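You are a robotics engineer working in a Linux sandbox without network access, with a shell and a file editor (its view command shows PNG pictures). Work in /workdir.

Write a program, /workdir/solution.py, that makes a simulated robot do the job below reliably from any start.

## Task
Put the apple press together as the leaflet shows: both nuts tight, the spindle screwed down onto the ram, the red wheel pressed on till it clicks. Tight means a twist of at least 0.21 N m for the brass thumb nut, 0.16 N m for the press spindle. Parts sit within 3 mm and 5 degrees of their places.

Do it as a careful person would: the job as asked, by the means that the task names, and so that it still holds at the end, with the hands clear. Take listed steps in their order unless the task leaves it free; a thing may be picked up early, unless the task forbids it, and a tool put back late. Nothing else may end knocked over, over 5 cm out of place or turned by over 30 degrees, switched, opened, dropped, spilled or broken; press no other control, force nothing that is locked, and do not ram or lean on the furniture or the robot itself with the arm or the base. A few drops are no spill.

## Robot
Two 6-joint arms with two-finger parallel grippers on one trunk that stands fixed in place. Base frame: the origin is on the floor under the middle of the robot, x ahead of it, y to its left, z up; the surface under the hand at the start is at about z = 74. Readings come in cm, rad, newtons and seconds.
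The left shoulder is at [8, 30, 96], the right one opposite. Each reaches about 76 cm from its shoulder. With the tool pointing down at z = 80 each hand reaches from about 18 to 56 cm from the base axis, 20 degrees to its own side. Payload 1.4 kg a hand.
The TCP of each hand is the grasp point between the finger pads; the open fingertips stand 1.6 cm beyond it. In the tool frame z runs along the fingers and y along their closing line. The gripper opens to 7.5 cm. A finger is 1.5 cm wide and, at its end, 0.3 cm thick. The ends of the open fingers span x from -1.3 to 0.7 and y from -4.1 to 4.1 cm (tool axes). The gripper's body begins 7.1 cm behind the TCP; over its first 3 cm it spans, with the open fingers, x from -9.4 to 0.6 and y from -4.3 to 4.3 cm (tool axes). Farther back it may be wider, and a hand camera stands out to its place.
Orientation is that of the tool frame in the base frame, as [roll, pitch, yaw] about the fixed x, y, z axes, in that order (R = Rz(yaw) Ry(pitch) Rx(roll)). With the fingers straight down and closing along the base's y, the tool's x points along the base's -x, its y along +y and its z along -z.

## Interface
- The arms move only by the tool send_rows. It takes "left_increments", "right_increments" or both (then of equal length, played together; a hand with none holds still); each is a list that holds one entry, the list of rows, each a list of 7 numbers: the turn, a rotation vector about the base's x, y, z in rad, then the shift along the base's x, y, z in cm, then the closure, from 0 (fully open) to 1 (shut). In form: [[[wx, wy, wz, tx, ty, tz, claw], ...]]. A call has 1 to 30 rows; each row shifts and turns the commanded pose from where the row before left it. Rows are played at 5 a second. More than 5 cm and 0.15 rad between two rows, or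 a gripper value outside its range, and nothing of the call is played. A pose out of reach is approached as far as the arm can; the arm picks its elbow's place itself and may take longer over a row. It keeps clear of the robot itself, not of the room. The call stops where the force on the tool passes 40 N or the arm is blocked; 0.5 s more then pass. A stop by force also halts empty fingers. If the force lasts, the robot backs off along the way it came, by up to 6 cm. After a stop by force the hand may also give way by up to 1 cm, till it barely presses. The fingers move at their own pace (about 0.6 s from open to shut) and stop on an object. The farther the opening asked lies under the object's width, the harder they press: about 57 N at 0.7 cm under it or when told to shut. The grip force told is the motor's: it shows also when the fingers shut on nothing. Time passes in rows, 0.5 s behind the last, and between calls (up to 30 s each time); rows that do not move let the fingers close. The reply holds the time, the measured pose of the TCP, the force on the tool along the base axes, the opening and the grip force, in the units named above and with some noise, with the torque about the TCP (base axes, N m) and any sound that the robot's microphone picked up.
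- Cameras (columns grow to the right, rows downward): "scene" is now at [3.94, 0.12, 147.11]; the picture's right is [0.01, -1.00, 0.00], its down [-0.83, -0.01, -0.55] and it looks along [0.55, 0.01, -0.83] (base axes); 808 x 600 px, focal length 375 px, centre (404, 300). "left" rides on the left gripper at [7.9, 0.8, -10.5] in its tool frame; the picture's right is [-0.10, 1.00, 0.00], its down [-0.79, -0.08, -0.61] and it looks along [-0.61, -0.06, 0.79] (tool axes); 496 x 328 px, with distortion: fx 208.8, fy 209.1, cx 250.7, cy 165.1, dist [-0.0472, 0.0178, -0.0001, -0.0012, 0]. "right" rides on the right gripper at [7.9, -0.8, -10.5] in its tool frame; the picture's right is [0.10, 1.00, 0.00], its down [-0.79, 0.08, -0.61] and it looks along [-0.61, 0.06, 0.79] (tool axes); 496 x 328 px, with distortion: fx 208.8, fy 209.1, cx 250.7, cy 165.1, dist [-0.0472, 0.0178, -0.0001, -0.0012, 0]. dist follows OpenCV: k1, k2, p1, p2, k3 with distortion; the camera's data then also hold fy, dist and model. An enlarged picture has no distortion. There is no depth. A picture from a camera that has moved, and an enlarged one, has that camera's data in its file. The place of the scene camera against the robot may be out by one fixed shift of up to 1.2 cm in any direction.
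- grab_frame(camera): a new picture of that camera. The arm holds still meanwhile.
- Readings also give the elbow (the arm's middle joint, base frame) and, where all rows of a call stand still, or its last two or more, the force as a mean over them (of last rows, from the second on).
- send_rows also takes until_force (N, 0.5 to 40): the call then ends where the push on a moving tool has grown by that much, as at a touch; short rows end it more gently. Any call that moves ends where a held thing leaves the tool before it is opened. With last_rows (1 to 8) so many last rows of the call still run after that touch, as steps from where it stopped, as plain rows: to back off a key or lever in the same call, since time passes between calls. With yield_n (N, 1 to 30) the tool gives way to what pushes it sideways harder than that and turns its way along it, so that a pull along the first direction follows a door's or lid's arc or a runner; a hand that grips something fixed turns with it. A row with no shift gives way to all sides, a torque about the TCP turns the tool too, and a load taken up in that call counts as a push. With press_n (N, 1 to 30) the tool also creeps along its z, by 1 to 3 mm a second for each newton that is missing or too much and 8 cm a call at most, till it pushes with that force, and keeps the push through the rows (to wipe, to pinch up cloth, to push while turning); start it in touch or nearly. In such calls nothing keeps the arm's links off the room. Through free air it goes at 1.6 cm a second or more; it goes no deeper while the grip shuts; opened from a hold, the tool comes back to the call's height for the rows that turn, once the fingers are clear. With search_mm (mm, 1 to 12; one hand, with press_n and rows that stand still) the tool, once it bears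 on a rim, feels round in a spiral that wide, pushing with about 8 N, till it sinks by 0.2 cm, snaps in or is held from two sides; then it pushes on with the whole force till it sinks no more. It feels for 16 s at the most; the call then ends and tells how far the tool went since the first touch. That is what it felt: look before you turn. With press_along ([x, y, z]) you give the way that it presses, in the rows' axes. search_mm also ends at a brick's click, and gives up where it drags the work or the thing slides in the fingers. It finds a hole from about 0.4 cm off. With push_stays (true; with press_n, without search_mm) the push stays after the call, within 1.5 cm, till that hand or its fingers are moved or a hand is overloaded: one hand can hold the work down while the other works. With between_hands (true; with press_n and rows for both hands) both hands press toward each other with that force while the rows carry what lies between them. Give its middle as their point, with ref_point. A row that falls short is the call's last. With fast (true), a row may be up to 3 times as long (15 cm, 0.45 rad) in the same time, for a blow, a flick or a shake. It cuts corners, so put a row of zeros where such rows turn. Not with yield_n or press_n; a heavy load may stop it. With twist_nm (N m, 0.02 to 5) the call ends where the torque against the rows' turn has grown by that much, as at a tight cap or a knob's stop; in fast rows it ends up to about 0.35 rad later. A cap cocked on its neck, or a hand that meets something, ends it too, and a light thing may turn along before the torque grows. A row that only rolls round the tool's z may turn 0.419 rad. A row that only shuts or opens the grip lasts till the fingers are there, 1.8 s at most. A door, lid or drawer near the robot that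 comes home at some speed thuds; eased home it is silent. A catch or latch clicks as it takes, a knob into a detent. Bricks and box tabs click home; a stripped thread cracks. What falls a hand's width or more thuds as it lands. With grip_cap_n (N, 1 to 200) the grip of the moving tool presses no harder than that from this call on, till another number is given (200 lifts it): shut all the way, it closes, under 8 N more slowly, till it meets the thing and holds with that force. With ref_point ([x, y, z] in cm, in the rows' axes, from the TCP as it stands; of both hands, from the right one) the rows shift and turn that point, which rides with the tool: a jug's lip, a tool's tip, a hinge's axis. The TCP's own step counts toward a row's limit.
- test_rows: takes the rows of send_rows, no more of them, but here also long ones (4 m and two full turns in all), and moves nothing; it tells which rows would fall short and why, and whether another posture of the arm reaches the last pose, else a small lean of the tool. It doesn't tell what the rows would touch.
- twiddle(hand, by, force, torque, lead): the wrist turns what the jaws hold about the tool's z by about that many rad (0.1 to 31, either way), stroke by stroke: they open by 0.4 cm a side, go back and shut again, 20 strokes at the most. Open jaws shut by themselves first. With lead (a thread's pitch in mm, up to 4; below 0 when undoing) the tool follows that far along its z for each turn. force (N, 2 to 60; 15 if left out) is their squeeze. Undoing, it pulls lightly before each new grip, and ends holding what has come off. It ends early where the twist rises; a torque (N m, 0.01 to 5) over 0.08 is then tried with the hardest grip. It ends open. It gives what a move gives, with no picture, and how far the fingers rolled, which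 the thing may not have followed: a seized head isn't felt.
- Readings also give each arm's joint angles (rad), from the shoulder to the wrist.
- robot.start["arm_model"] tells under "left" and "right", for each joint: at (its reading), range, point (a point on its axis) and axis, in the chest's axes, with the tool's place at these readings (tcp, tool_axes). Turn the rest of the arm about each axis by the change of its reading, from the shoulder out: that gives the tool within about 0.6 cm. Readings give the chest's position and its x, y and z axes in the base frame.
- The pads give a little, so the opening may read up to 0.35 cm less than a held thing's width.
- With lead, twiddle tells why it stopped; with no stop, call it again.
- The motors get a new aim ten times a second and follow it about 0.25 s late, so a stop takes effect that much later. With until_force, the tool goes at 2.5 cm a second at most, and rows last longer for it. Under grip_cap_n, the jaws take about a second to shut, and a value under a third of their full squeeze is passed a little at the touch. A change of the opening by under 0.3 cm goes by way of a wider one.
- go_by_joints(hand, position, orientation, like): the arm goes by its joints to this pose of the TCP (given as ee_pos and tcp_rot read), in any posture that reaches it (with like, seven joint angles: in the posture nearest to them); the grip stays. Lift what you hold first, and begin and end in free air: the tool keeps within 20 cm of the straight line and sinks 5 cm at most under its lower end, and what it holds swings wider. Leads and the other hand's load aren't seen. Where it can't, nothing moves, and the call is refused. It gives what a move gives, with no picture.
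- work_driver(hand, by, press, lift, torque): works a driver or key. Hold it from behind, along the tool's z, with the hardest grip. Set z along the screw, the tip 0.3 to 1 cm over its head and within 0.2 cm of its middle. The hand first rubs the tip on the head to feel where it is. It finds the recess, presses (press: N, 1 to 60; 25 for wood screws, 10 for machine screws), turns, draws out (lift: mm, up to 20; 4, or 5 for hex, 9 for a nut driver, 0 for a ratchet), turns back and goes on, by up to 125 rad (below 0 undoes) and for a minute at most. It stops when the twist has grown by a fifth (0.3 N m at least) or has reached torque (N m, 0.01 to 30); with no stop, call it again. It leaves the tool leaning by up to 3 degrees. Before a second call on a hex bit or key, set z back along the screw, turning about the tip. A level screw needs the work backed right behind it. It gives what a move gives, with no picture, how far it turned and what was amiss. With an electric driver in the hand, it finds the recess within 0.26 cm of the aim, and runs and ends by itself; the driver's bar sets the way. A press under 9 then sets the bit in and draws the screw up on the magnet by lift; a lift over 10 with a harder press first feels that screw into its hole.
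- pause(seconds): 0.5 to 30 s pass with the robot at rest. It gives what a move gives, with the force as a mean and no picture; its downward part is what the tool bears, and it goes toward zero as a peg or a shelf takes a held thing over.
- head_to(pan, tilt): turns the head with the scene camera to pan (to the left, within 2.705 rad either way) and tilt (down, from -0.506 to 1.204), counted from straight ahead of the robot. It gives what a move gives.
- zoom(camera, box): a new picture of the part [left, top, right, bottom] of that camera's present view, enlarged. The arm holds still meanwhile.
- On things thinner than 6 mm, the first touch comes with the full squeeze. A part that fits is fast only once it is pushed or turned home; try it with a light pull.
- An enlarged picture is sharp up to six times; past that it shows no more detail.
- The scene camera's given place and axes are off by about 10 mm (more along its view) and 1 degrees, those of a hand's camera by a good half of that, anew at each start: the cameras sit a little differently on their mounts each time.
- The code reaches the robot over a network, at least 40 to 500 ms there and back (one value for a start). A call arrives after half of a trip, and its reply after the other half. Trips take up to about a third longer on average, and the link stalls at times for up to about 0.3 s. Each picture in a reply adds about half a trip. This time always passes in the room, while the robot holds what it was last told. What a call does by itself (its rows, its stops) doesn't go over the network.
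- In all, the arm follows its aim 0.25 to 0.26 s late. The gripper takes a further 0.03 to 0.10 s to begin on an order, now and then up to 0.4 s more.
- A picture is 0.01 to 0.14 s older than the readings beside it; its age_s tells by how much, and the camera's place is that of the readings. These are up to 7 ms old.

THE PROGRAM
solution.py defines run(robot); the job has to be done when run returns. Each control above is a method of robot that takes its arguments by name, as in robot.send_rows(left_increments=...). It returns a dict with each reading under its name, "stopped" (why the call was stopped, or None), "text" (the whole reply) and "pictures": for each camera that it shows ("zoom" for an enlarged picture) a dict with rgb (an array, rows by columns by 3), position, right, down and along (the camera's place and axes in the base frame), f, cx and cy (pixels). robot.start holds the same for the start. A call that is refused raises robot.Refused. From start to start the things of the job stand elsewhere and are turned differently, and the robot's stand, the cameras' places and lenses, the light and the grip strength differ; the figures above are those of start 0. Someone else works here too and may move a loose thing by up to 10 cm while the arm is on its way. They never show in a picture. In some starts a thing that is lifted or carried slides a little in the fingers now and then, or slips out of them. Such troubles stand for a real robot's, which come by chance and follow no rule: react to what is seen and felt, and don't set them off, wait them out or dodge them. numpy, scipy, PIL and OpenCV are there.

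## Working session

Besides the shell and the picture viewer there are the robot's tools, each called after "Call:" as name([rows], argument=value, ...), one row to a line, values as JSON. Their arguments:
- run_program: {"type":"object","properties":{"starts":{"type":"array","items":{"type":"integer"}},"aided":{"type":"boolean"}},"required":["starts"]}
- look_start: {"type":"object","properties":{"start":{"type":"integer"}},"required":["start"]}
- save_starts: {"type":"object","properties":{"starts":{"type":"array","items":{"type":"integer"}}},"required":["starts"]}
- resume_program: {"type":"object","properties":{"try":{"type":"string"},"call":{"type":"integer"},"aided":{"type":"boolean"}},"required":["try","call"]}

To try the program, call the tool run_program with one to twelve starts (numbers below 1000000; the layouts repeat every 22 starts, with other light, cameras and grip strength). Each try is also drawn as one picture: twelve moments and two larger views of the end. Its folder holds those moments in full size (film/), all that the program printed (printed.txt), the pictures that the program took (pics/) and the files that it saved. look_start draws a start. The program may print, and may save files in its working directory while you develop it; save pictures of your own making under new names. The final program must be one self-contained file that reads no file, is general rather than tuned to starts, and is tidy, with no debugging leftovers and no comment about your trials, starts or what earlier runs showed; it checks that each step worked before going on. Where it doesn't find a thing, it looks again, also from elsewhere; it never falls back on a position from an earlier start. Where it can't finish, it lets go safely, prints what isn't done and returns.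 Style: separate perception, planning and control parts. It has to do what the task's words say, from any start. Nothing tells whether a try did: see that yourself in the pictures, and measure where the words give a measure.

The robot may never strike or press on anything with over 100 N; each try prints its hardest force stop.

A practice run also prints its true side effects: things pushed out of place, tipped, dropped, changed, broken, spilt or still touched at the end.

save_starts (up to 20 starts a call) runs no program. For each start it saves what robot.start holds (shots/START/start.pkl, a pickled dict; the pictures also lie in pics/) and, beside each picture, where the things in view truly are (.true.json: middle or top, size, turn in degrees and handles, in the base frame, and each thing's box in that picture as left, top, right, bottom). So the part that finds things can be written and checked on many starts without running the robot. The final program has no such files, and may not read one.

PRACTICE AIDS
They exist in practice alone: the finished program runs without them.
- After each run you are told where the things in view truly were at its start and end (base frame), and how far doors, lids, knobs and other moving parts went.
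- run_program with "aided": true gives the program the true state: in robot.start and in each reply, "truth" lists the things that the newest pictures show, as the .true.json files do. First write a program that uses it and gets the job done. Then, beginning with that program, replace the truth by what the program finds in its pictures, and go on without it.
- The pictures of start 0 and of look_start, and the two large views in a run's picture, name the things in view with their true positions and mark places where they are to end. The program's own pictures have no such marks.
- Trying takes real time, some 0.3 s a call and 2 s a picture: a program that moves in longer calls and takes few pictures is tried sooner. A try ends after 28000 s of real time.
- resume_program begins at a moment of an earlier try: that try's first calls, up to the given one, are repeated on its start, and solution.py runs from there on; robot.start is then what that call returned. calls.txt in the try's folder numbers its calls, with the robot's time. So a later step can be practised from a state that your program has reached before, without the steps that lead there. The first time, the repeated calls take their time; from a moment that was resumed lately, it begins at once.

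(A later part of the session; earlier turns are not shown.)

```bash
cd /workdir; cat src/82_grasps.py src/83_planner.py
```

```text
# =============================================================================
# Planning: grasps
# =============================================================================


class Grasp:
    """A pose of the tool in a part's frame: the fingertips meet at a point, leaning about their closing line."""

    def __init__(self, point, azimuth, lean, width, merit=0.0):
        closing = heading(azimuth * DEG)
        approach = rot(closing * lean * DEG) @ -Z
        rotation = np.column_stack([np.cross(closing, approach), closing, approach])
        self.tool = pose(np.asarray(point) - rotation @ PINCH, rotation)
        self.lean, self.width, self.merit = lean, width, merit

    def clears_table(self, wheres):
        """Whether the gripper stays above the table with the part in one of some poses."""
        outline = gripper_outline(1, self.width)
        return np.max(np.min(carry(wheres @ self.tool, outline.points)[..., 2] - outline.radii, 1)) > TABLE_TOP - 0.2


def tool_rotation(azimuth, lean, roll=0.0):
    """The tool pointing down, leaning outward along an azimuth."""
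    return rot(Z * azimuth) @ rot(Y * (np.pi - lean)) @ rot(Z * roll)


def stave_grasps():
    for depth, merit in ((0.25, -0.6), (0.6, -0.25), (1.1, -0.1), (1.8, 0), (3.2, 0)):
        for lean in range(-80, 41, 10):
            point = (STAVE_LENGTH - depth) * Z
            yield Grasp(point, 90, lean, 2.4, merit - 0.004 * abs(lean))
            for aside in (0, -0.6 * np.sign(lean)) if abs(lean) > 15 else (0,):
                yield Grasp(point + aside * -Y, 0, lean, 1.0, merit - 0.004 * abs(lean) - 0.1 * abs(aside))
            if lean <= -40 and depth > 0.5:
                yield Grasp(point - 0.25 * X, 90, lean, 2.4, merit - 0.004 * abs(lean) - 0.3)


def hoop_grasps(wall, wall_merit):
    for lean, azimuth in itertools.product(range(-55, 31, 5), (90, 270)):
        for out, height, merit in ((7.7, 0.7, 0), (8.1, 0.8, -0.1), (8.4, 1.1, -0.4)):
            yield Grasp((out, 0, height), azimuth, lean, 0.96, merit)
    for azimuth in range(30, 151, 15):
        for lean, flip in itertools.product(range(-50, 31, 10), (0, 180)):
            yield Grasp((6.61 - wall / 2) * heading(azimuth * DEG) + 0.75 * Z, azimuth + flip, lean, wall, wall_merit)


def beam_grasps():
    for along, lean in itertools.product((-7, -4, 0, 4, 7), range(-60, 31, 5)):
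        yield Grasp((along, 0, 1.2), 90, lean, 3.6, -0.07 * abs(along))
    for azimuth, lean in itertools.product(range(0, 180, 15), range(0, 66, 8)):
        yield Grasp((0, 0, 3.25), azimuth, -lean, 2.96, -1.0)


def round_grasps(width, heights, azimuth=0):
    for (height, merit), lean in itertools.product(heights, [*range(-79, 21, 3), -51, -53, -54]):
        yield Grasp((0, 0, height), azimuth, lean, width, merit - 0.003 * abs(lean))


def turning_over_grasps(width, height):
    for lean in [*range(24, 141, 4), *range(-140, -80, 4)]:
        yield Grasp((0, 0, height), 0, lean, width, -0.6)


GRASPS = {
    "stave": list(stave_grasps()),
    "black hoop": list(hoop_grasps(0.26, -0.3)),
    "flanged hoop": list(hoop_grasps(1.41, -0.8)),
    "ram": list(round_grasps(2.96, [(7.6, 0), (8.4, -0.1), (5.5, -0.1)])),
    "beam": list(beam_grasps()),
    "nut": [*round_grasps(3.08, [(1.1, 0), (1.4, -0.3)]), *turning_over_grasps(3.08, 0.9)],
    "spindle": [*round_grasps(3.18, [(8.0, 0)]), *round_grasps(3.18, [(8.0, -0.1)], 30)],
    "wheel": list(round_grasps(3.18, [(1.6, 0), (1.95, -0.2)])),
}
TURNING_GRASPS = {"nut": [Grasp(1.3 * Z, 0, -lean, 3.08, -0.003 * lean) for lean in (35, 45, 55, 65)],
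                  "spindle": [Grasp(8.1 * Z, 30, -lean, 3.2, -0.003 * lean) for lean in (40, 50, 60, 70)]}


def symmetries(kind, where, step=10 * DEG):
    """The turns that leave a thing in some pose looking the same; a fallen stave may also be taken by its other end."""
    turns = np.array([upright(0, 0, 0, yaw) for yaw in np.arange(0, 359 * DEG, PERIODS[kind] or step)])
    fallen = kind == "stave" and tilt_of(where) > 0.8
    return np.vstack([turns, pose(STAVE_LENGTH * Z, rot(X * np.pi)) @ turns]) if fallen else turns


class Station:
    """Where a part is picked up or put down, and the ways there: offsets of the part, from the last to the first.

    The fingers need some room beyond the part's width. The part may be let go
    early, by some cm above its place, at some cost. Where it goes into or onto
    something, it enters at some depth above, within some tolerance sideways.
    """

    TURNS = {"stave": 0.6 * DEG, "beam": 0.4 * DEG, "black hoop": 1.5 * DEG, "flanged hoop": 1.5 * DEG}

    def __init__(self, kind, where, ways, room, early=((0.0, 0.0),), depth=0.0, within=0.07):
        self.kind, self.where, self.ways, self.room, self.early = kind, where, ways, room, early
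        self.depth, self.within, self.turn = depth, within, self.TURNS.get(kind, 10 * DEG)
        self.thread, self.snaps = None, False


class Stroke(Station):
    """Where a stave, held upright with its foot near the table, begins to rake a low round part along a bearing."""

    FOOT_HEIGHTS = {"nut": 0.55, "wheel": 1.35}
    BEHIND, GAP, LIFT = 2.1, 0.8, 3.0

    def __init__(self, part, bearing, length):
        self.part, self.shift, self.push = part, length * heading(bearing), (length + self.GAP) * heading(bearing)
        start = np.append(part.position[:2], TABLE_TOP + self.FOOT_HEIGHTS[part.kind]) - (self.BEHIND + self.GAP) * heading(bearing)
        way = [self.push / 2, self.push, self.push + self.LIFT * Z, self.LIFT * Z]
        super().__init__("stave", upright(*start, bearing), [way], 0.0)

    def is_clear(self, obstacles):
        """Whether the stave and the part that it pushes meet nothing."""
        shares = np.linspace(0, 1, 6)
        stave = np.array([shifted(self.where, share * self.push) for share in shares])
        part = np.array([shifted(self.part.pose, share * self.shift) for share in shares])
        return clearance(obstacles, carry(stave, part_outline("stave").points), 0).min() > 0.3 \
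            and clearance(obstacles, carry(part, part_outline(self.part.kind).points), 0)[1:].min() > 0.2


class Choice:
    """The best way to use one grasp at one station."""

    def __init__(self, rating, where, way, early):
        self.rating, self.where, self.way, self.early = rating, where, way, early


class Transfer:
    """One arm takes a part from where it is to a station."""

    def __init__(self, arm, part, grasp, source, get, station, put):
        self.arm, self.part, self.grasp = arm, part, grasp
        self.source, self.get, self.station, self.put = source, get, station, put
        self.rating = grasp.merit + get.rating + put.rating


class Sweep:
    """One arm turns a part by some angle with each stroke, beginning with the grasp at a pose."""

    ROOM = 2.0

    def __init__(self, rating, arm, grasp, where, angle):
        self.rating, self.arm, self.grasp, self.where, self.angle = rating, arm, grasp, where, angle


def resting_place(kind, where):
    """The station of a part that rests, or is to rest, on the table or in the rack."""
    if kind == "stave":
        in_rack = where[2, 3] > TABLE_TOP + 0.3 and tilt_of(where) < 0.5
        return Station(kind, where, [[5 * Z]], 1.2, depth=in_rack * (RACK_TOP - RACK_SLOTS[0][2]))
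    return Station(kind, where, [[4 * Z] if kind in ("ram", "spindle") else [4 * Z, 10 * Z]], 1.6)


# =============================================================================
# Planning: which arm takes which part where, and with which grasp
# =============================================================================

def best_of(moves):
    return max((move for move in moves if move is not None), key=lambda move: move.rating, default=None)


def favourites(choices, wheres, count=14):
    """The better half of the choices that also serve on the table in one of some poses, thinned out evenly."""
    ranked = sorted((grasp for grasp in choices if grasp.clears_table(wheres)), key=lambda grasp: -choices[grasp].rating - grasp.merit)
    ranked = ranked[:max(count, len(ranked) // 2)]
    return {grasp: choices[grasp] for grasp in ranked[::max(len(ranked) // count, 1)]}


class Planner:
    """Rates grasps by reach and room: 0 is at ease, -2 is awkward."""

    OTHER_WAY, REGRASP, AWKWARD = 0.5, 0.8, -2.3

    def __init__(self, rig, world):
        self.rig, self.world = rig, world
        self.eye = np.array(rig.robot.start["pictures"]["scene"]["position"])
        self.failed = []

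    def _distrust(self, arm, grasp):
        """What a grasp loses for being like those that have failed."""
        return 0.4 * sum(arm is its_arm and grasp.width == its.width and abs(grasp.lean - its.lean) <= 10 for its_arm, its in self.failed)

    @staticmethod
    def _reach(arm, tools, offsets):
        """Joint angles for tool poses at some offsets, and the poses' ratings for reach alone."""
        qs, margins = arm.calibration.inverse(np.array([pose(offset) @ tools for offset in offsets]))
        margin = margins.min(0)
        rating = -1.2 * ramp(margin, 0.25, 0) ** 2 - 0.05 * np.sum(qs[0, ..., 4:] ** 2, -1)
        return qs, np.where(margin > 0.015, rating, -np.inf)

    def _rate(self, space, tools, offsets, ratings):
        """Lowers the ratings of tool poses that lack room or reach at some offsets, to -inf for impossible ones."""
        qs, reach = self._reach(space.arm, tools, offsets)
        gap = np.where(np.isfinite(reach + ratings), np.inf, -1.0)
        for q in qs:
            alive = np.flatnonzero(gap > 0.05)
            if len(alive):
                gap[alive] = np.minimum(gap[alive], space.gaps(q[alive], floor=0.25))
        room = -1.5 * ramp(gap, 0.6, 0) ** 2 - 0.3 * ramp(gap, 2, 0)
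        return np.where(gap > 0.05, np.minimum(reach + room, ratings), -np.inf)

    def _blindness(self, space, grasps, wheres):
        """What each grasp loses, at each pose of a stave about to enter, because the cameras would miss its foot."""
        arm, foot = space.arm, apply(wheres[0], SHAPES["stave"][0].corners[::2])
        tools = (wheres @ np.array([grasp.tool for grasp in grasps])[:, None]).reshape(-1, 4, 4)
        links, radii = link_spheres(arm, arm.calibration.inverse(tools)[0])
        centres = np.concatenate([links, carry(tools, space.outline.points)], 1) - self.eye
        apart = np.sum(centres ** 2, -1, keepdims=True) - (centres @ unit(foot - self.eye).T) ** 2
        hidden = np.any(apart < np.append(radii, space.outline.radii)[:, None] ** 2, 1).mean(1).reshape(len(grasps), -1)
        seen = np.array([apply(inv(grasp.tool @ arm.camera.local), np.zeros(3)) for grasp in grasps])
        out_of_frame = ramp(arm.camera.centre[1] + arm.camera.f * seen[:, 1:2] / seen[:, 2:], 15, 0)
        level = ramp(np.abs([[grasp.lean] for grasp in grasps]), 40, 60)
        return hidden * (0.35 + 0.75 * level) + 0.25 * out_of_frame

    def choices(self, arm, kind, station, obstacles, grasps=None):
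        """For each grasp that serves at a station: the best of the part's symmetric poses."""
        grasps = GRASPS[kind] if grasps is None else grasps
        wheres = station.where @ symmetries(kind, station.where)
        found = {}
        for width in {grasp.width for grasp in grasps}:
            alike = [grasp for grasp in grasps if grasp.width == width]
            tools = (wheres @ np.array([grasp.tool for grasp in alike])[:, None]).reshape(-1, 4, 4)
            space = Space(arm, obstacles, width + station.room)
            ways = np.array([self._rate(space, tools, way, np.zeros(len(tools))) - self.OTHER_WAY * number
                             for number, way in enumerate(station.ways)])
            if kind == "stave" and isinstance(station, Seat):
                ways -= self._blindness(space, alike, pose(station.depth * Z) @ wheres).ravel()
            for early, cost in station.early:
                ratings = self._rate(space, tools, [early * Z], ways.max(0)).reshape(len(alike), -1) - cost
                for grasp, row, best_ways in zip(alike, ratings, ways.argmax(0).reshape(ratings.shape)):
                    k, rating = row.argmax(), row.max() - self._distrust(arm, grasp) / 2
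                    if rating > (found[grasp].rating if grasp in found else -np.inf):
                        found[grasp] = Choice(rating, wheres[k], station.ways[best_ways[k]], early)
        return found

    def ease(self, kind, station, obstacles, grasps=None):
        """The best rating that any arm gets at a station; grasps may be given for each arm."""
        return max((choice.rating + grasp.merit for arm in self.rig.arms
                    for grasp, choice in self.choices(arm, kind, station, obstacles, grasps and grasps[arm]).items()), default=-9)

    def direct(self, parts, station):
        """The best way to take one of some like parts to a station in one go, or None."""
        moves = []
        for arm in self.rig.arms:
            nearest = sorted(parts, key=lambda part: np.linalg.norm(part.position[:2] - arm.chain.origin[:2]))
            puts = self.choices(arm, parts[0].kind, station, self.world.obstacles(nearest[0]))
            for part in nearest[:5] if puts else ():
                source = resting_place(part.kind, part.pose)
                gets = self.choices(arm, part.kind, source, self.world.obstacles(part), list(puts))
                moves += [Transfer(arm, part, grasp, source, get, station, puts[grasp]) for grasp, get in gets.items()]
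        return best_of(moves)

    def by_way_of(self, wheres, part, seat, later=()):
        """The best way to set a part down in one of some poses, from where it can go on to its seat, or None.

        Later bodies will stand in the way by the time that it goes on.
        """
        kind, source, now = part.kind, resting_place(part.kind, part.pose), self.world.obstacles(part)
        sample = wheres[0] @ symmetries(kind, wheres[0], 90 * DEG)
        gets = {arm: favourites(self.choices(arm, kind, source, now), sample) for arm in self.rig.arms}
        puts = {arm: favourites(self.choices(arm, kind, seat, now + list(later)), sample) for arm in self.rig.arms}
        room = self._room(kind, wheres, now)
        detour = np.linalg.norm(wheres[:, :2, 3] - part.position[:2], axis=1) \
            + 2 * np.linalg.norm(wheres[:, :2, 3] - seat.where[:2, 3], axis=1)
        bonus = np.where(room > 2.5, 0.03 * room, -np.inf) - 0.003 * detour
        hope = self._hope(kind, wheres, gets) + np.maximum(self._hope(kind, wheres, puts), -6) + bonus
        moves = []
        for k in [k for k in np.argsort(-hope)[:24] if np.isfinite(hope[k]) and any(puts.values())]:
            station = resting_place(kind, wheres[k])
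            move = best_of(Transfer(arm, part, grasp, source, gets[arm][grasp], station, put) for arm in self.rig.arms
                           for grasp, put in self.choices(arm, kind, station, now, list(gets[arm])).items())
            if move is not None:
                onward = [get.rating + grasp.merit + puts[arm][grasp].rating for arm in self.rig.arms
                          for grasp, get in self.choices(arm, kind, station, now + list(later), list(puts[arm])).items()]
                move.rating = 0.6 * move.rating + max(onward, default=-6) + bonus[k] - self.REGRASP
                moves.append(move)
        return best_of(moves)

    @staticmethod
    def _room(kind, wheres, obstacles):
        """The free room round a part in each of some resting poses; a slot in the rack counts as roomy."""
        room = clearance(obstacles, carry(wheres, part_outline(kind).points[::3]), 0, 12)
        return np.where((wheres[:, 2, 3] > TABLE_TOP + 0.3) & (wheres[:, 2, 2] > 0.99), 12, room)

    def refuge(self, arm):
        """A station and a choice for setting down what an arm holds, just as it lies in the hand; None if there is none."""
        kind, obstacles, grasp = arm.held.kind, self.world.obstacles(), copy.copy(arm.grasp)
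        grasp.tool = inv(arm.held.local)
        for wheres in (self.world.resting_poses(kind, rest) for rest in rests_of(kind)):
            room = self._room(kind, wheres, obstacles)
            hope = self._hope(kind, wheres, {arm: {grasp: Choice(0, None, None, 0)}}) + np.where(room > 2.5, 0.03 * room, -np.inf) \
                - 0.004 * np.linalg.norm(wheres[:, :2, 3] - arm.pose[:2, 3], axis=1)
            for k in [k for k in np.argsort(-hope)[:60] if np.isfinite(hope[k])]:
                station = resting_place(kind, wheres[k])
                for choice in self.choices(arm, kind, station, obstacles, [grasp]).values():
                    return station, choice
        return None

    def _hope(self, kind, wheres, choices):
        """For each pose of a part, the best rating that some grasps might get there if nothing were in the way."""
        hope = np.full(len(wheres), -np.inf)
        turns = symmetries(kind, wheres[0], (30 if is_level(wheres[0]) else 90) * DEG)
        for arm, own in choices.items():
            for grasp, choice in own.items():
                usable = turns[[grasp.clears_table(wheres[:1] @ turn) for turn in turns]]
                if len(usable):
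                    reach = self._reach(arm, wheres[:, None] @ usable @ grasp.tool, [0 * Z, 8 * Z])[1].max(1)
                    hope = np.maximum(hope, reach + choice.rating + grasp.merit)
        return hope

    def next_move(self, parts, seat):
        """The best next move toward a seat with one of some like parts, or None. A fallen one may first be laid otherwise."""
        kind, move = seat.kind, self.direct(parts, seat)
        if move is None or move.rating < self.AWKWARD:
            move = best_of([move] + [self.by_way_of(self.world.resting_poses(kind), part, seat) for part in parts[:2]])
        if move is None and tilt_of(parts[0].pose) > 0.2:
            move = best_of(self.by_way_of(self.world.resting_poses(kind, rest), parts[0], seat)
                           for rest in FALLEN[kind] if abs(rest[2, 2]) < 0.5)
        return move

    def rake(self, part):
        """If a low part cannot well be taken where it is: the best next move toward raking it out with a stave, or None."""
        obstacles, staves = self.world.obstacles(part), self.world.loose("stave")
        fixed = [body for body in obstacles if body.fitted]
        if part.kind not in Stroke.FOOT_HEIGHTS or not staves or self.ease(part.kind, resting_place(part.kind, part.pose), fixed) > -1.4:
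            return None
        ratings = {}
        for stroke in [Stroke(part, bearing * DEG, length) for bearing in range(0, 360, 15) for length in (5, 8)]:
            end = shifted(part.pose, stroke.shift)
            if stroke.is_clear(obstacles) and self.world.on_floor(end[None, :3, 3], 3)[0]:
                then = self.ease(part.kind, resting_place(part.kind, end), fixed)
                if then > -1.0:
                    ratings[stroke] = then + self.ease("stave", stroke, obstacles) - 0.02 * np.linalg.norm(stroke.shift)
        return self.next_move(staves, max(ratings, key=ratings.get)) if ratings else None

    def blocker(self, parts, seat):
        """The loose part that most hinders filling a seat, if there is one."""
        def ease(*except_for):
            obstacles = self.world.obstacles(*parts, *except_for)
            return self.ease(seat.kind, seat, obstacles) \
                + max(self.ease(seat.kind, resting_place(seat.kind, part.pose), obstacles) for part in parts[:2])

        spots = np.array([seat.where[:2, 3]] + [part.position[:2] for part in parts[:2]])
        near = [other for other in self.world.obstacles(*parts) if not other.fitted and other.kind != "stave"
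                and np.linalg.norm(spots - other.position[:2], axis=1).min() < 28]
        needed = ease() + 0.7
        gains = {other: ease(other) for other in near}
        return max((other for other in near if gains[other] > needed), key=gains.get, default=None)

    def shut_in(self, part, later):
        """Whether a part would be much harder to take once some later bodies stand in the press."""
        source, now = resting_place(part.kind, part.pose), self.world.obstacles(part)
        then = self.ease(part.kind, source, now + later)
        return then < -0.9 and self.ease(part.kind, source, now) > then + 0.3

    def aside(self, part, seat, later):
        """The best way to set a part down where it is out of the way of the work, or None."""
        wheres = self.world.resting_poses(part.kind)
        offsets = wheres[:, :2, 3] - self.world.one("press").position[:2]
        apart = np.linalg.norm(wheres[:, :2, 3] - part.position[:2], axis=1) > 10
        return self.by_way_of(wheres[apart & (offsets[:, 1] < -23)], part, seat, later)

    def sweep(self, part, seat):
        """The best way to turn a part clockwise on its seat, stroke by stroke, or None."""
        step, count = 4 * DEG, 90
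        wheres = np.array([seat.where @ upright(0, 0, 0, -k * step) for k in range(count)])
        sweeps = []
        for arm, grasp in itertools.product(self.rig.arms, TURNING_GRASPS[part.kind]):
            space = Space(arm, self.world.obstacles(part), grasp.width + Sweep.ROOM)
            ratings = np.tile(self._rate(space, wheres @ grasp.tool, [0 * Z, (seat.thread.travel + 1) * Z], np.zeros(count)), 2)
            for first, length in itertools.product(range(count), range(8, 40)):
                rating = 0.07 * length + ratings[first:first + length + 1].min() + grasp.merit
                if np.isfinite(rating):
                    sweeps.append(Sweep(rating, arm, grasp, wheres[first], length * step))
        return best_of(sweeps)

    def stave_order(self, seats, staves):
        """The order in which to fill the pockets: the one that can best be filled last is taken out first."""
        fixed = [body for body in self.world.obstacles() if body.fitted]
        usable = {}
        for arm in self.rig.arms:
            nearest = min(staves, key=lambda stave: np.linalg.norm(stave.position - arm.chain.origin))
            usable[arm] = list(self.choices(arm, "stave", resting_place("stave", nearest.pose), fixed)) or None
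        stand_ins = {seat: Part("stave", seat.where) for seat in seats}
        order = []
        while stand_ins:
            order.insert(0, max(stand_ins, key=lambda seat: self.ease(
                "stave", seat, fixed + [part for other, part in stand_ins.items() if other is not seat], usable)))
            del stand_ins[order[0]]
        return order
```

```bash
cd /workdir; cat src/84_seats.py src/85_moves.py src/87_handling.py
```

```text
# =============================================================================
# Planning: where each part belongs
# =============================================================================

class Thread:
    """A screw thread: its pitch and travel, the twist (N m) to tighten it by, and a grip (N) that slips not far above that."""

    def __init__(self, pitch, travel, twist, grip):
        self.pitch, self.travel, self.twist, self.grip = pitch, travel, twist, grip


THREADS = {"nut": Thread(0.125, 0.75, 0.36, 38), "spindle": Thread(0.4, 1.65, 0.3, 28)}


class Seat(Station):
    """A part's place in the press. It may lie on the axis of another part, its carrier."""

    def __init__(self, kind, where, depth, within, ways=None, room=0.8, early=((0.0, 0.0),), carrier=None):
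        ways = ways or [[(depth + 2.5) * Z], [(depth + 1.5) * Z - 2 * X]]
        super().__init__(kind, where, [[(depth + 0.8) * Z] + way for way in ways], room, early, depth, within)
        self.thread, self.snaps, self.carrier = THREADS.get(kind), kind == "wheel", carrier
        self.part, self.tight = None, False

    @property
    def done(self):
        return self.part is not None and (self.tight or self.thread is None)

    def holds(self, part):
        """Whether a part sits here, if only loosely on the thread."""
        offset = part.position - self.where[:3, 3]
        yaw = wrap(yaw_of(part.pose) - yaw_of(self.where), PERIODS[self.kind]) if self.kind in self.TURNS else 0
        return part.kind == self.kind and np.linalg.norm(offset[:2]) < 0.4 and tilt_of(part.pose) < 4 * DEG and abs(yaw) < 3.5 * DEG \
            and -0.5 < offset[2] < 0.27 + (self.thread.travel + 0.1 if self.thread else 0)


def stave_seats(press):
    seats = []
    for number in range(12):
        where = press.pose @ upright(0, 0, 0, number * 30 * DEG) @ pose((POCKET_RADIUS, 0, POCKET_FLOOR))
        ways = [[1.2 * where[:3, 0] + height * Z for height in (3.4, 11.5)], [3.4 * Z - 3.5 * where[:3, 0]]]
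        seats.append(Seat("stave", where, RING_TOP - POCKET_FLOOR, 0.07, ways, 0.4, ((0, 0), (0.7, 0.15), (1.2, 0.4), (1.5, 0.8))))
    return seats


def other_seats(press):
    """The seats of all parts but the staves, in the leaflet's order."""
    def at(height, y=0.0, yaw=0.0):
        return press.pose @ upright(0, y, height, yaw)

    stave_top = POCKET_FLOOR + STAVE_LENGTH
    spindle_tip = RING_TOP + RAM_HEIGHT + 0.1
    wheel_foot = spindle_tip + HEX_TOP + 0.2
    return [Seat("black hoop", at(RING_TOP), stave_top - RING_TOP, 0.07, early=((0, 0), (0.7, 0.2), (1.5, 0.5), (2.5, 1.0))),
            Seat("flanged hoop", at(stave_top - 1.4), 1.4, 0.07),
            Seat("ram", at(RING_TOP), stave_top + 0.2 - RING_TOP, 0.1, early=((0, 0), (0.6, 0.4))),
            Seat("beam", at(POST_TOP, yaw=90 * DEG), STUD_TOP - POST_TOP, 0.06, early=((0, 0), (0.6, 0.3), (1.2, 0.7))),
            *[Seat("nut", at(POST_TOP + BEAM_HEIGHT, side * POST_Y), STUD_TOP - POST_TOP - BEAM_HEIGHT, 0.06,
                   early=((THREADS["nut"].travel, 0),)) for side in (-1, 1)],
            Seat("spindle", at(spindle_tip), POST_TOP + BUSH_TOP - spindle_tip, 0.08,
                 early=((THREADS["spindle"].travel, 0),), carrier="beam"),
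            Seat("wheel", at(wheel_foot), spindle_tip + PIN_TOP - wheel_foot, 0.06, carrier="spindle")]


# =============================================================================
# Control: moves through free air, and getting to know the arms
# =============================================================================

class Mover:
    """Moves the arms along clear routes."""

    def __init__(self, sight):
        self.sight, self.rig, self.world = sight, sight.rig, sight.world

    @staticmethod
    def parking(arm):
        return np.array([arm.side * 1.3, 0, 1.3, 1.2, 0, 0])

    def space(self, arm, width=0.0):
        load = None if arm.held is None else part_outline(arm.held.kind).moved(arm.held.local)
        return Space(arm, self.world.obstacles(), max(width, arm.width), load, self.rig.other(arm))

    def clear_the_view(self):
        """Raise both hands from where they start and swing them to the sides."""
        rows = {arm: arm.rows_to([arm.chain.inverse(shifted(arm.command, 9 * Z))[0], self.parking(arm)]) for arm in self.rig.arms}
        stopped = self.rig.play(rows)
        if stopped:
            raise Setback(f"the arms were stopped: {stopped}")

    def park(self, arm):
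        if np.abs(arm.q - self.parking(arm)).max() > 0.1:
            self._travel(arm, self.parking(arm))

    def go(self, arm, target, width=None):
        """Go to a tool pose or to joint angles with the other arm out of the way; on the way, open to a width."""
        self.park(self.rig.other(arm))
        if np.ndim(target) == 2:
            target, margin = arm.calibration.inverse(target)
            if margin < -0.02:
                raise Setback(f"out of reach for the {arm.name} arm")
        self._travel(arm, target, width)

    def _travel(self, arm, goal, width=None):
        path = self.space(arm).route(arm.q, goal)
        if path is None:
            raise Setback(f"no clear way for the {arm.name} arm")
        stopped = arm.travel(path, width)
        if stopped:
            raise Setback(f"the {arm.name} arm was stopped: {stopped}")

    def viewpoints(self, arm, point, distances, count):
        """Joint angles from which the hand camera looks at a point, as different from each other as may be."""
        bearing = np.arctan2(*(point - arm.chain.origin)[1::-1])
        tools = []
        for turn, lean, roll, distance in itertools.product((0, -25, 25, -50, 50), (20, 0, 35, 50), (0, -30, 30), distances):
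            rotation = tool_rotation(bearing + turn * DEG, lean * DEG, roll * DEG) @ arm.camera.local[:3, :3]
            if rotation[2, 2] < -0.3:
                tools.append(pose(point - distance * rotation[:, 2], rotation) @ inv(arm.camera.local))
        qs, margins = arm.calibration.inverse(np.array(tools))
        qs = qs[margins > 0.12]
        qs = qs[self.space(arm).gaps(qs) > 2.9] if len(qs) else qs
        chosen = list(qs[:1])
        while 0 < len(chosen) < min(count, len(qs)):
            chosen.append(qs[np.linalg.norm(qs[:, None] - np.array(chosen), axis=-1).min(1).argmax()])
        return chosen

    def lookouts(self, spots, count):
        """Arms, their joint angles and the spots in view, such that the hand cameras see most of some spots."""
        options = []
        for arm in self.rig.arms:
            tools = [pose((x, arm.side * y, TABLE_TOP + z), tool_rotation(-arm.side * turn * DEG, lean * DEG))
                     for x, y, z, turn, lean in itertools.product((40, 49, 58), (8, 18, 28, 38), (17, 26), (0, 30, 60, 85), (-5, 15, 35))]
            qs, margins = arm.calibration.inverse(np.array(tools))
            qs = qs[margins > 0.12]
            for q in qs[self.space(arm).gaps(qs) > 2.9]:
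                camera = arm.calibration.forward(q) @ arm.camera.local
                x, y, depth = apply(inv(camera), spots).T
                seen = (np.abs(x) < 0.9 * depth) & (y > -0.65 * depth) & (y < 0.1 * depth) & (depth < 42)
                seen[seen] = self.sight.unhidden(camera[:3, 3], spots[seen])
                options.append((arm, q, seen))
        weights = np.ones(len(spots))
        for _ in range(count):
            arm, q, seen = options.pop(int(np.argmax([weights @ option[2] for option in options])))
            weights[seen] *= 0.25
            if seen.any():
                yield arm, q, spots[seen]

    def calibrate(self, arm):
        """Measure how the camera sits on the hand, then learn the arm's errors from views of the press."""
        self._measure_mount(arm)
        press = self.world.one("press")
        good = 0
        for q in self.viewpoints(arm, press.position + 7 * Z, (30, 26, 36), 7):
            self.go(arm, q)
            landmarks = [part for part in self.world.parts if part.kind in ("press", "rack")]
            good += self.sight.fix(arm, [self.sight.hand_view(arm, corners_of(press), 2)], landmarks).good
            if good == 4:
                return
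        if good < 2:
            raise Setback(f"the {arm.name} hand's camera does not find the press")

    def _measure_mount(self, arm):
        spots = [pose((x, arm.side * y, TABLE_TOP + z), tool_rotation(0, -12 * DEG))
                 for z in (13, 18) for x, y in ((30, 52), (36, 55), (34, 45), (38, 38))]
        qs, margins = arm.calibration.inverse(np.array(spots))
        for number, q in enumerate(qs[(margins > 0.05) & (self.space(arm).gaps(qs) > 2.9)]):
            self.go(arm, q, FULL_WIDTH)
            if number == 0:
                view = self.sight.hand_view(arm)
                arm.camera.balance(view, view.on_plane(view.size * grid((0.1, 0.9), (0.25, 0.6), 0.05)[:, :2], TABLE_TOP))
            if self.sight.fit_mount(arm):
                arm.set_width(3.0)
                self.sight.fit_mount(arm)
                return
        raise Setback(f"the {arm.name} hand's camera does not find its fingers")


# =============================================================================
# Control: picking up, lining up and letting go
# =============================================================================

class Unseen(Setback):
    """The fingers hold something, but the cameras do not find it there."""


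def spread_about(body, point, turn, shift):
    """Covariance of a body that may turn about a point of its parent's frame, and shift."""
    lever = np.eye(6)
    lever[3:, :3] = np.cross(np.eye(3), body.local[:3, 3] - point).T
    return lever @ spread(turn, shift) @ lever.T


def between_pads(in_hand, grasp):
    """The pads centre a part between them and align it; the rest of its pose stays as it was."""
    off = step_between(pose(PINCH), in_hand @ grasp.tool @ pose(PINCH)) * (0, 1, 0, 1, 0, 1)
    return stepped(pose(PINCH), off) @ pose(-PINCH) @ inv(grasp.tool)


class Handler:
    """Handles single parts, watching with the hand camera and the head camera."""

    TRIALS = ((0, 0), (-0.14, 0), (0, 0), (0.14, 0), (-0.26, 0.06), (0.26, -0.06), (-0.06, -0.14), (0.06, 0.14))
    SNAP_PUSHES = (3, 5, 8, 12, 16)

    def __init__(self, mover):
        self.mover, self.sight, self.rig, self.world = mover, mover.sight, mover.rig, mover.world

    def look(self, arm, part, also=(), border=2.0, **options):
        """Fit the hand and a part to both cameras' views of that part and of some more points."""
        points = np.vstack([corners_of(part), *also])
        views = [self.sight.hand_view(arm, points, border), self.sight.head_view(points, border)]
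        landmarks = [other for other in self.world.obstacles(part) if other.kind != "leaflet"
                     and np.linalg.norm(other.position[:2] - part.position[:2]) < 22]
        return self.sight.fix(arm, views, landmarks, [part], **options).good

    def check(self, arm, stopped=None):
        """Make sure that the fingers still hold what they held, and that the last move was not stopped."""
        part = arm.held
        if part is not None and arm.width < arm.hold_width - min(0.15 + 0.12 * arm.hold_width, 0.5):
            if arm.width > 0.15:
                arm.hold_width = arm.width
                raise Setback(f"the {part.kind} is slipping in the fingers")
            self.world.parts.remove(part)
            arm.held = None
            raise Setback(f"the {part.kind} slipped out of the fingers")
        if stopped:
            raise Setback(f"the {arm.name} arm was stopped: {stopped}")

    def reach(self, arm, target, within=0.15, shift=1.0):
        """Bring the fingertips to their place along a straight line, by the readings alone."""
        trim = np.zeros(6)
        for attempt in range(5):
            wanting = arm.error(target, PINCH)
            miss = max(np.linalg.norm(wanting[3:]), 8 * np.linalg.norm(wanting[:3]))
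            if miss < within + 0.02 * attempt:
                break
            if miss > 0.7 and attempt < 2:
                self.check(arm, arm.slide_to(target, shift))
            else:
                goal = arm.angles_for(target)
                self.check(arm, arm.settle_to(goal + arm.resting(goal) + trim))
                trim += np.clip(0.45 * (goal - arm.q), -0.3 * DEG, 0.3 * DEG)

    # -- picking up and letting go --------------------------------------------

    def _close_in(self, arm, part, tool, way, width):
        """Come down over a part along a way, finding the part anew at each point of it."""
        self.mover.go(arm, shifted(part.pose @ tool, way[-1]), width)
        arm.anchor()
        for offset in way[::-1]:
            self.reach(arm, shifted(part.pose @ tool, offset), 0.8, 2.0)
            if part.tumbles and self.sight.lies_otherwise(part, self.sight.hand_view(arm, corners_of(part), 2.5)):
                raise Setback(f"the {part.kind} lies otherwise than it seemed")
            part.cov = resting_spread(part, 0.1, 1.5) if part.kind == "stave" else resting_spread(part, 0.4, 3)
            if not self.look(arm, part):
                self.world.parts.remove(part)
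                raise Setback(f"the {part.kind} is not where it was")
        self.reach(arm, shifted(part.pose @ tool, way[0]), 0.3)

    def pick(self, move):
        """Take a part from where it rests and lift it."""
        arm, part, grasp, way = move.arm, move.part, move.grasp, move.get.way
        part.local = move.get.where
        self._close_in(arm, part, grasp.tool, way, grasp.width + move.source.room)
        self.reach(arm, part.pose @ grasp.tool, 0.17, 0.7)
        in_hand = inv(arm.pose) @ part.pose
        arm.shut(grasp.width)
        print('   closed',arm.width,grasp.width)
        if not -0.2 < grasp.width - arm.width < 0.25 + 0.12 * grasp.width:
            arm.set_width(grasp.width + move.source.room)
            raise Setback(f"the fingers did not close on the {part.kind}")
        self._take(arm, part, grasp, in_hand)
        self.check(arm, arm.slide(way[0], 0.7))
        if part.position[2] < move.get.where[2, 3] + way[0][2] / 2:
            raise Setback(f"the {part.kind} does not come up")

    @staticmethod
    def _take(arm, part, grasp, in_hand):
        part.parent, part.local, part.askew = arm.hand, between_pads(in_hand, grasp), False
        part.cov = spread_about(part, PINCH, (1, 2.5, 1), (0.2, 0.06, 0.2))
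        arm.held, arm.grasp, arm.hold_width, arm.hold_seen = part, grasp, arm.width, (part.local, part.cov)

    def release(self, arm, rise):
        """Let go, opening as far as there is room, and rise clear."""
        part = arm.held
        part.attach(None)
        arm.held = None
        arm.relax()
        way_up = arm.angles_for(np.array([shifted(arm.pose, Z * height) for height in (0, rise / 2)]))
        rooms = [room for room in (2.4, 1.6, 1.1, 0.7)
                 if Space(arm, self.world.obstacles(part), arm.grasp.width + room).gaps(way_up, 1).min() > 0.2]
        arm.set_width(arm.grasp.width + max(rooms, default=0.45))
        self.check(arm, arm.slide(rise * Z, 0.8))

    def back_off(self, arm):
        """After a setback: rise clear of the work. A part that is stuck fast is let go where it is."""
        arm.anchor()
        self.check(arm)
        for _ in range(3):
            if self.mover.space(arm).gaps(arm.q[None])[0] > 1.5:
                return
            height = arm.pose[2, 3]
            self.check(arm, arm.rise(3.5))
            if arm.held is not None and arm.pose[2, 3] < height + 0.8:
                arm.held.askew = True
                self.release(arm, 4)

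    # -- lining up and fitting ------------------------------------------------

    def watch(self, arm, goal):
        """See how the held part lies in the hand and against its goal; what this view leaves open stays as seen on the way."""
        part, (local, cov) = arm.held, arm.hold_seen
        self.check(arm)
        before = part, local, cov + spread_about(part, PINCH, (0.5, 0.8, 0.5), 0.08)
        for turn, shift in (((0.7, 4, 0.7), (0.5, 0.06, 0.5)), ((2, 15, 2), (1.0, 0.1, 1.0))):
            part.local = between_pads(part.local, arm.grasp)
            part.cov = spread_about(part, PINCH, turn, shift)
            if self.look(arm, part, [goal[:3, 3]], before=before):
                return
        raise Unseen(f"the {part.kind} is not seen in the hand")

    @staticmethod
    def offset(arm, goal):
        """The turn and shift that the held part still needs to reach a goal."""
        return step_between(arm.held.pose, goal)

    def bring(self, arm, where, within=0.3, shift=1.0):
        self.reach(arm, where @ inv(arm.held.local), within, shift)

    def carry(self, arm, put):
        """Carry the held part along a station's way, looking at each point of it."""
        self.mover.go(arm, shifted(put.where, put.way[-1]) @ inv(arm.held.local))
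        for offset in put.way[:0:-1]:
            self.bring(arm, shifted(put.where, offset), 0.6)
            self.watch(arm, shifted(put.where, put.way[0]))
            arm.hold_seen = arm.held.local, arm.held.cov
            self._check_room(arm, [shifted(put.where, offset) for offset in (put.way[0], put.early * Z)])

    def _check_room(self, arm, wheres):
        """Make sure that the hand can bring its part to some poses, the way the part now lies in it."""
        qs, margins = arm.calibration.inverse(np.array(wheres) @ inv(arm.held.local))
        print('   room',margins,Space(arm, self.world.obstacles(), arm.width).gaps(qs, 0.25))
        if margins.min() < -0.03 or Space(arm, self.world.obstacles(), arm.width).gaps(qs, 0.25).min() < -0.25:
            raise Setback(f"the {arm.held.kind} has shifted too far in the fingers")

    @staticmethod
    def drift(arm):
        """How the held part moves for each cm that the shoulder alone lowers it."""
        motion = arm.slopes(arm.q, arm.held.local[:3, 3])[3:, 1]
        return motion / -motion[2]

    def wanting(self, arm, entry):
        """The turn and the sideways shift by which the shoulder alone would miss the entry."""
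        step = self.offset(arm, entry)
        step[3:] += self.drift(arm) * step[5]
        return step

    def line_up(self, arm, entry, station, tries=5):
        """With the wrist alone, bring the held part where the shoulder would lower it onto the entry.

        Gives the number of corrections made.
        """
        weights = np.array([1 / (3 * DEG), 1 / (3 * DEG), 2 / station.turn, 50, 50, 1.5])
        trim = np.zeros(6)
        for attempt in range(tries):
            wanting = self.wanting(arm, entry)
            if np.linalg.norm(wanting[3:5]) < station.within and abs(wanting[2]) < station.turn:
                return attempt
            slopes = arm.slopes(arm.q, arm.held.local[:3, 3])[:, 3:]
            slopes[3:5] += np.outer(self.drift(arm)[:2], slopes[5])
            goal = arm.read + np.append(np.zeros(3), np.linalg.lstsq(slopes * weights[:, None], wanting * weights, rcond=None)[0])
            self.check(arm, arm.shake_to(goal + arm.resting(goal) + trim))
            trim[3:] += (goal - arm.read)[3:] / (attempt + 1.5)
        return tries

    def hover(self, arm, entry, station, height=0.8):
        """Hold the part just above an entry, lined up with it as the cameras tell."""
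        for _ in range(3):
            self.bring(arm, shifted(entry, -height * self.drift(arm)), 0.3)
            self.watch(arm, entry)
            wanting = self.wanting(arm, entry)
            if np.linalg.norm(wanting[3:5]) < 0.4 and np.linalg.norm(wanting[:3]) < 2 * DEG and self.offset(arm, entry)[5] < -0.3:
                break
        if self.line_up(arm, entry, station):
            self.watch(arm, entry)
            self.line_up(arm, entry, station)

    def dip(self, arm, depth):
        """Lower the held part by the shoulder alone."""
        shoulder = np.eye(6)[1]
        change = shoulder * depth / -arm.slopes(arm.q, arm.held.local[:3, 3])[5, 1]
        aim = arm.read + arm.resting(arm.q) + shoulder * arm.FRICTION
        self.check(arm, arm.play([aim + change * share for share in np.linspace(0, 1, int(depth / 0.3) + 2)]))

    def snap(self, arm, goal):
        """Push the held part straight down, harder and harder; gives whether it was heard to snap home."""
        q, point = arm.angles_for(shifted(goal, 0.4 * Z) @ inv(arm.held.local)) - arm.q + arm.read, arm.held.local[:3, 3]
        for push in self.SNAP_PUSHES:
            if self.rig.snapped or push > 8 and self.offset(arm, goal)[5] < -0.7:
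                break
            self.check(arm, arm.play([q + arm.resting(q) + arm.yielding(q, -push * Z, point)] * 3))
            print('   push',push,self.offset(arm,goal)[3:],self.rig.snapped)
        self.check(arm, arm.relax())
        return self.rig.snapped

    def enter(self, arm, station, put):
        """Get the held part into its place; where it lands on the rim, try again a little to one side."""
        outward = unit((arm.held.position - arm.camera.position) * (1, 1, 0))
        for along, across in self.TRIALS:
            entry = shifted(put.where, station.depth * Z + along * outward + across * np.cross(Z, outward))
            self.hover(arm, entry, station)
            print('   before dip',self.wanting(arm,entry)[3:5],self.offset(arm,entry)[:3]/DEG,'h %.2f'%-self.offset(arm,entry)[5])
            if np.linalg.norm(self.wanting(arm, entry)[3:5]) > 0.3 or self.offset(arm, entry)[5] > -0.1:
                continue
            self.rig.snapped = False
            self.dip(arm, 1.6 - self.offset(arm, entry)[5])
            print('   after dip',self.offset(arm,entry)[3:],self.offset(arm,entry)[:3]/DEG)
            if self.snap(arm, put.where) if station.snaps \
                    else self.offset(arm, entry)[5] > 0.45 and self.lower(arm, shifted(put.where, put.early * Z)):
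                return
        raise Setback(f"the {arm.held.kind} does not go into its place")

    def lower(self, arm, where):
        """Lower the held part; where it sticks, shake it and push a little harder. Gives whether it got there."""
        for beyond in (0.3, 1.2):
            self.check(arm, arm.slide_to(shifted(where, -beyond * Z) @ inv(arm.held.local), 0.5))
            print('   lowered',self.offset(arm,where)[3:],self.offset(arm,where)[:3]/DEG)
            if self.offset(arm, where)[5] < -0.5:
                self.check(arm, arm.shake_to(arm.aim))
            if self.offset(arm, where)[5] > -0.25 or np.linalg.norm(self.offset(arm, where)[3:5]) > 0.6:
                break
        return self.offset(arm, where)[5] > -0.5

    def place(self, arm, station, put):
        """Put the held part down at a station, and see how it has come to rest."""
        part, goal = arm.held, put.where
        self.carry(arm, put)
        if station.depth:
            self.enter(arm, station, put)
        else:
            self.bring(arm, shifted(goal, 1.5 * Z))
            with contextlib.suppress(Unseen):
                self.watch(arm, goal)
            self.lower(arm, goal)
        self.release(arm, 5 if part.kind == "stave" else 4)
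        self._inspect(arm, part, shifted(goal, station.thread.travel * Z) if station.thread else goal)

    def put_away(self, arm, station, put):
        """Set the held part down after a setback; if the cameras do not find it in the hand, open just above its place."""
        try:
            self.place(arm, station, put)
        except Unseen:
            part = arm.held
            self.bring(arm, shifted(put.where, 0.4 * Z))
            self.release(arm, 5)
            self.world.parts.remove(part)

    def rake(self, arm, stroke, put):
        """Push a low part along the table with the held stave."""
        above = shifted(put.where, stroke.LIFT * Z)
        self.mover.go(arm, above @ inv(arm.held.local))
        self.bring(arm, above, 0.5)
        self.watch(arm, put.where)
        self.bring(arm, above, 0.3)
        self.bring(arm, put.where, 0.25, 0.7)
        self.check(arm, arm.slide_to(shifted(put.where, stroke.push) @ inv(arm.held.local), 0.5))
        stroke.part.local = shifted(stroke.part.pose, stroke.shift)
        self.check(arm, arm.slide(stroke.LIFT * Z - 0.5 * unit(stroke.push)))

    def _inspect(self, arm, part, goal):
        """Find a part that has just been let go, at its goal or where the fingers had it."""
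        for part.local, part.cov in ((goal, spread((1.5, 1.5, 2), (0.15, 0.15, 0.6))), (part.local, spread(4, (0.4, 0.4, 1)))):
            if self.look(arm, part, ends=part.ends()):
                print('   INSPECT',part.kind,step_between(goal,part.pose)[:3]/DEG,step_between(goal,part.pose)[3:])
                return part.found_near(goal)
        self.world.parts.remove(part)
        raise Setback(f"the {part.kind} is not where it was put")
```

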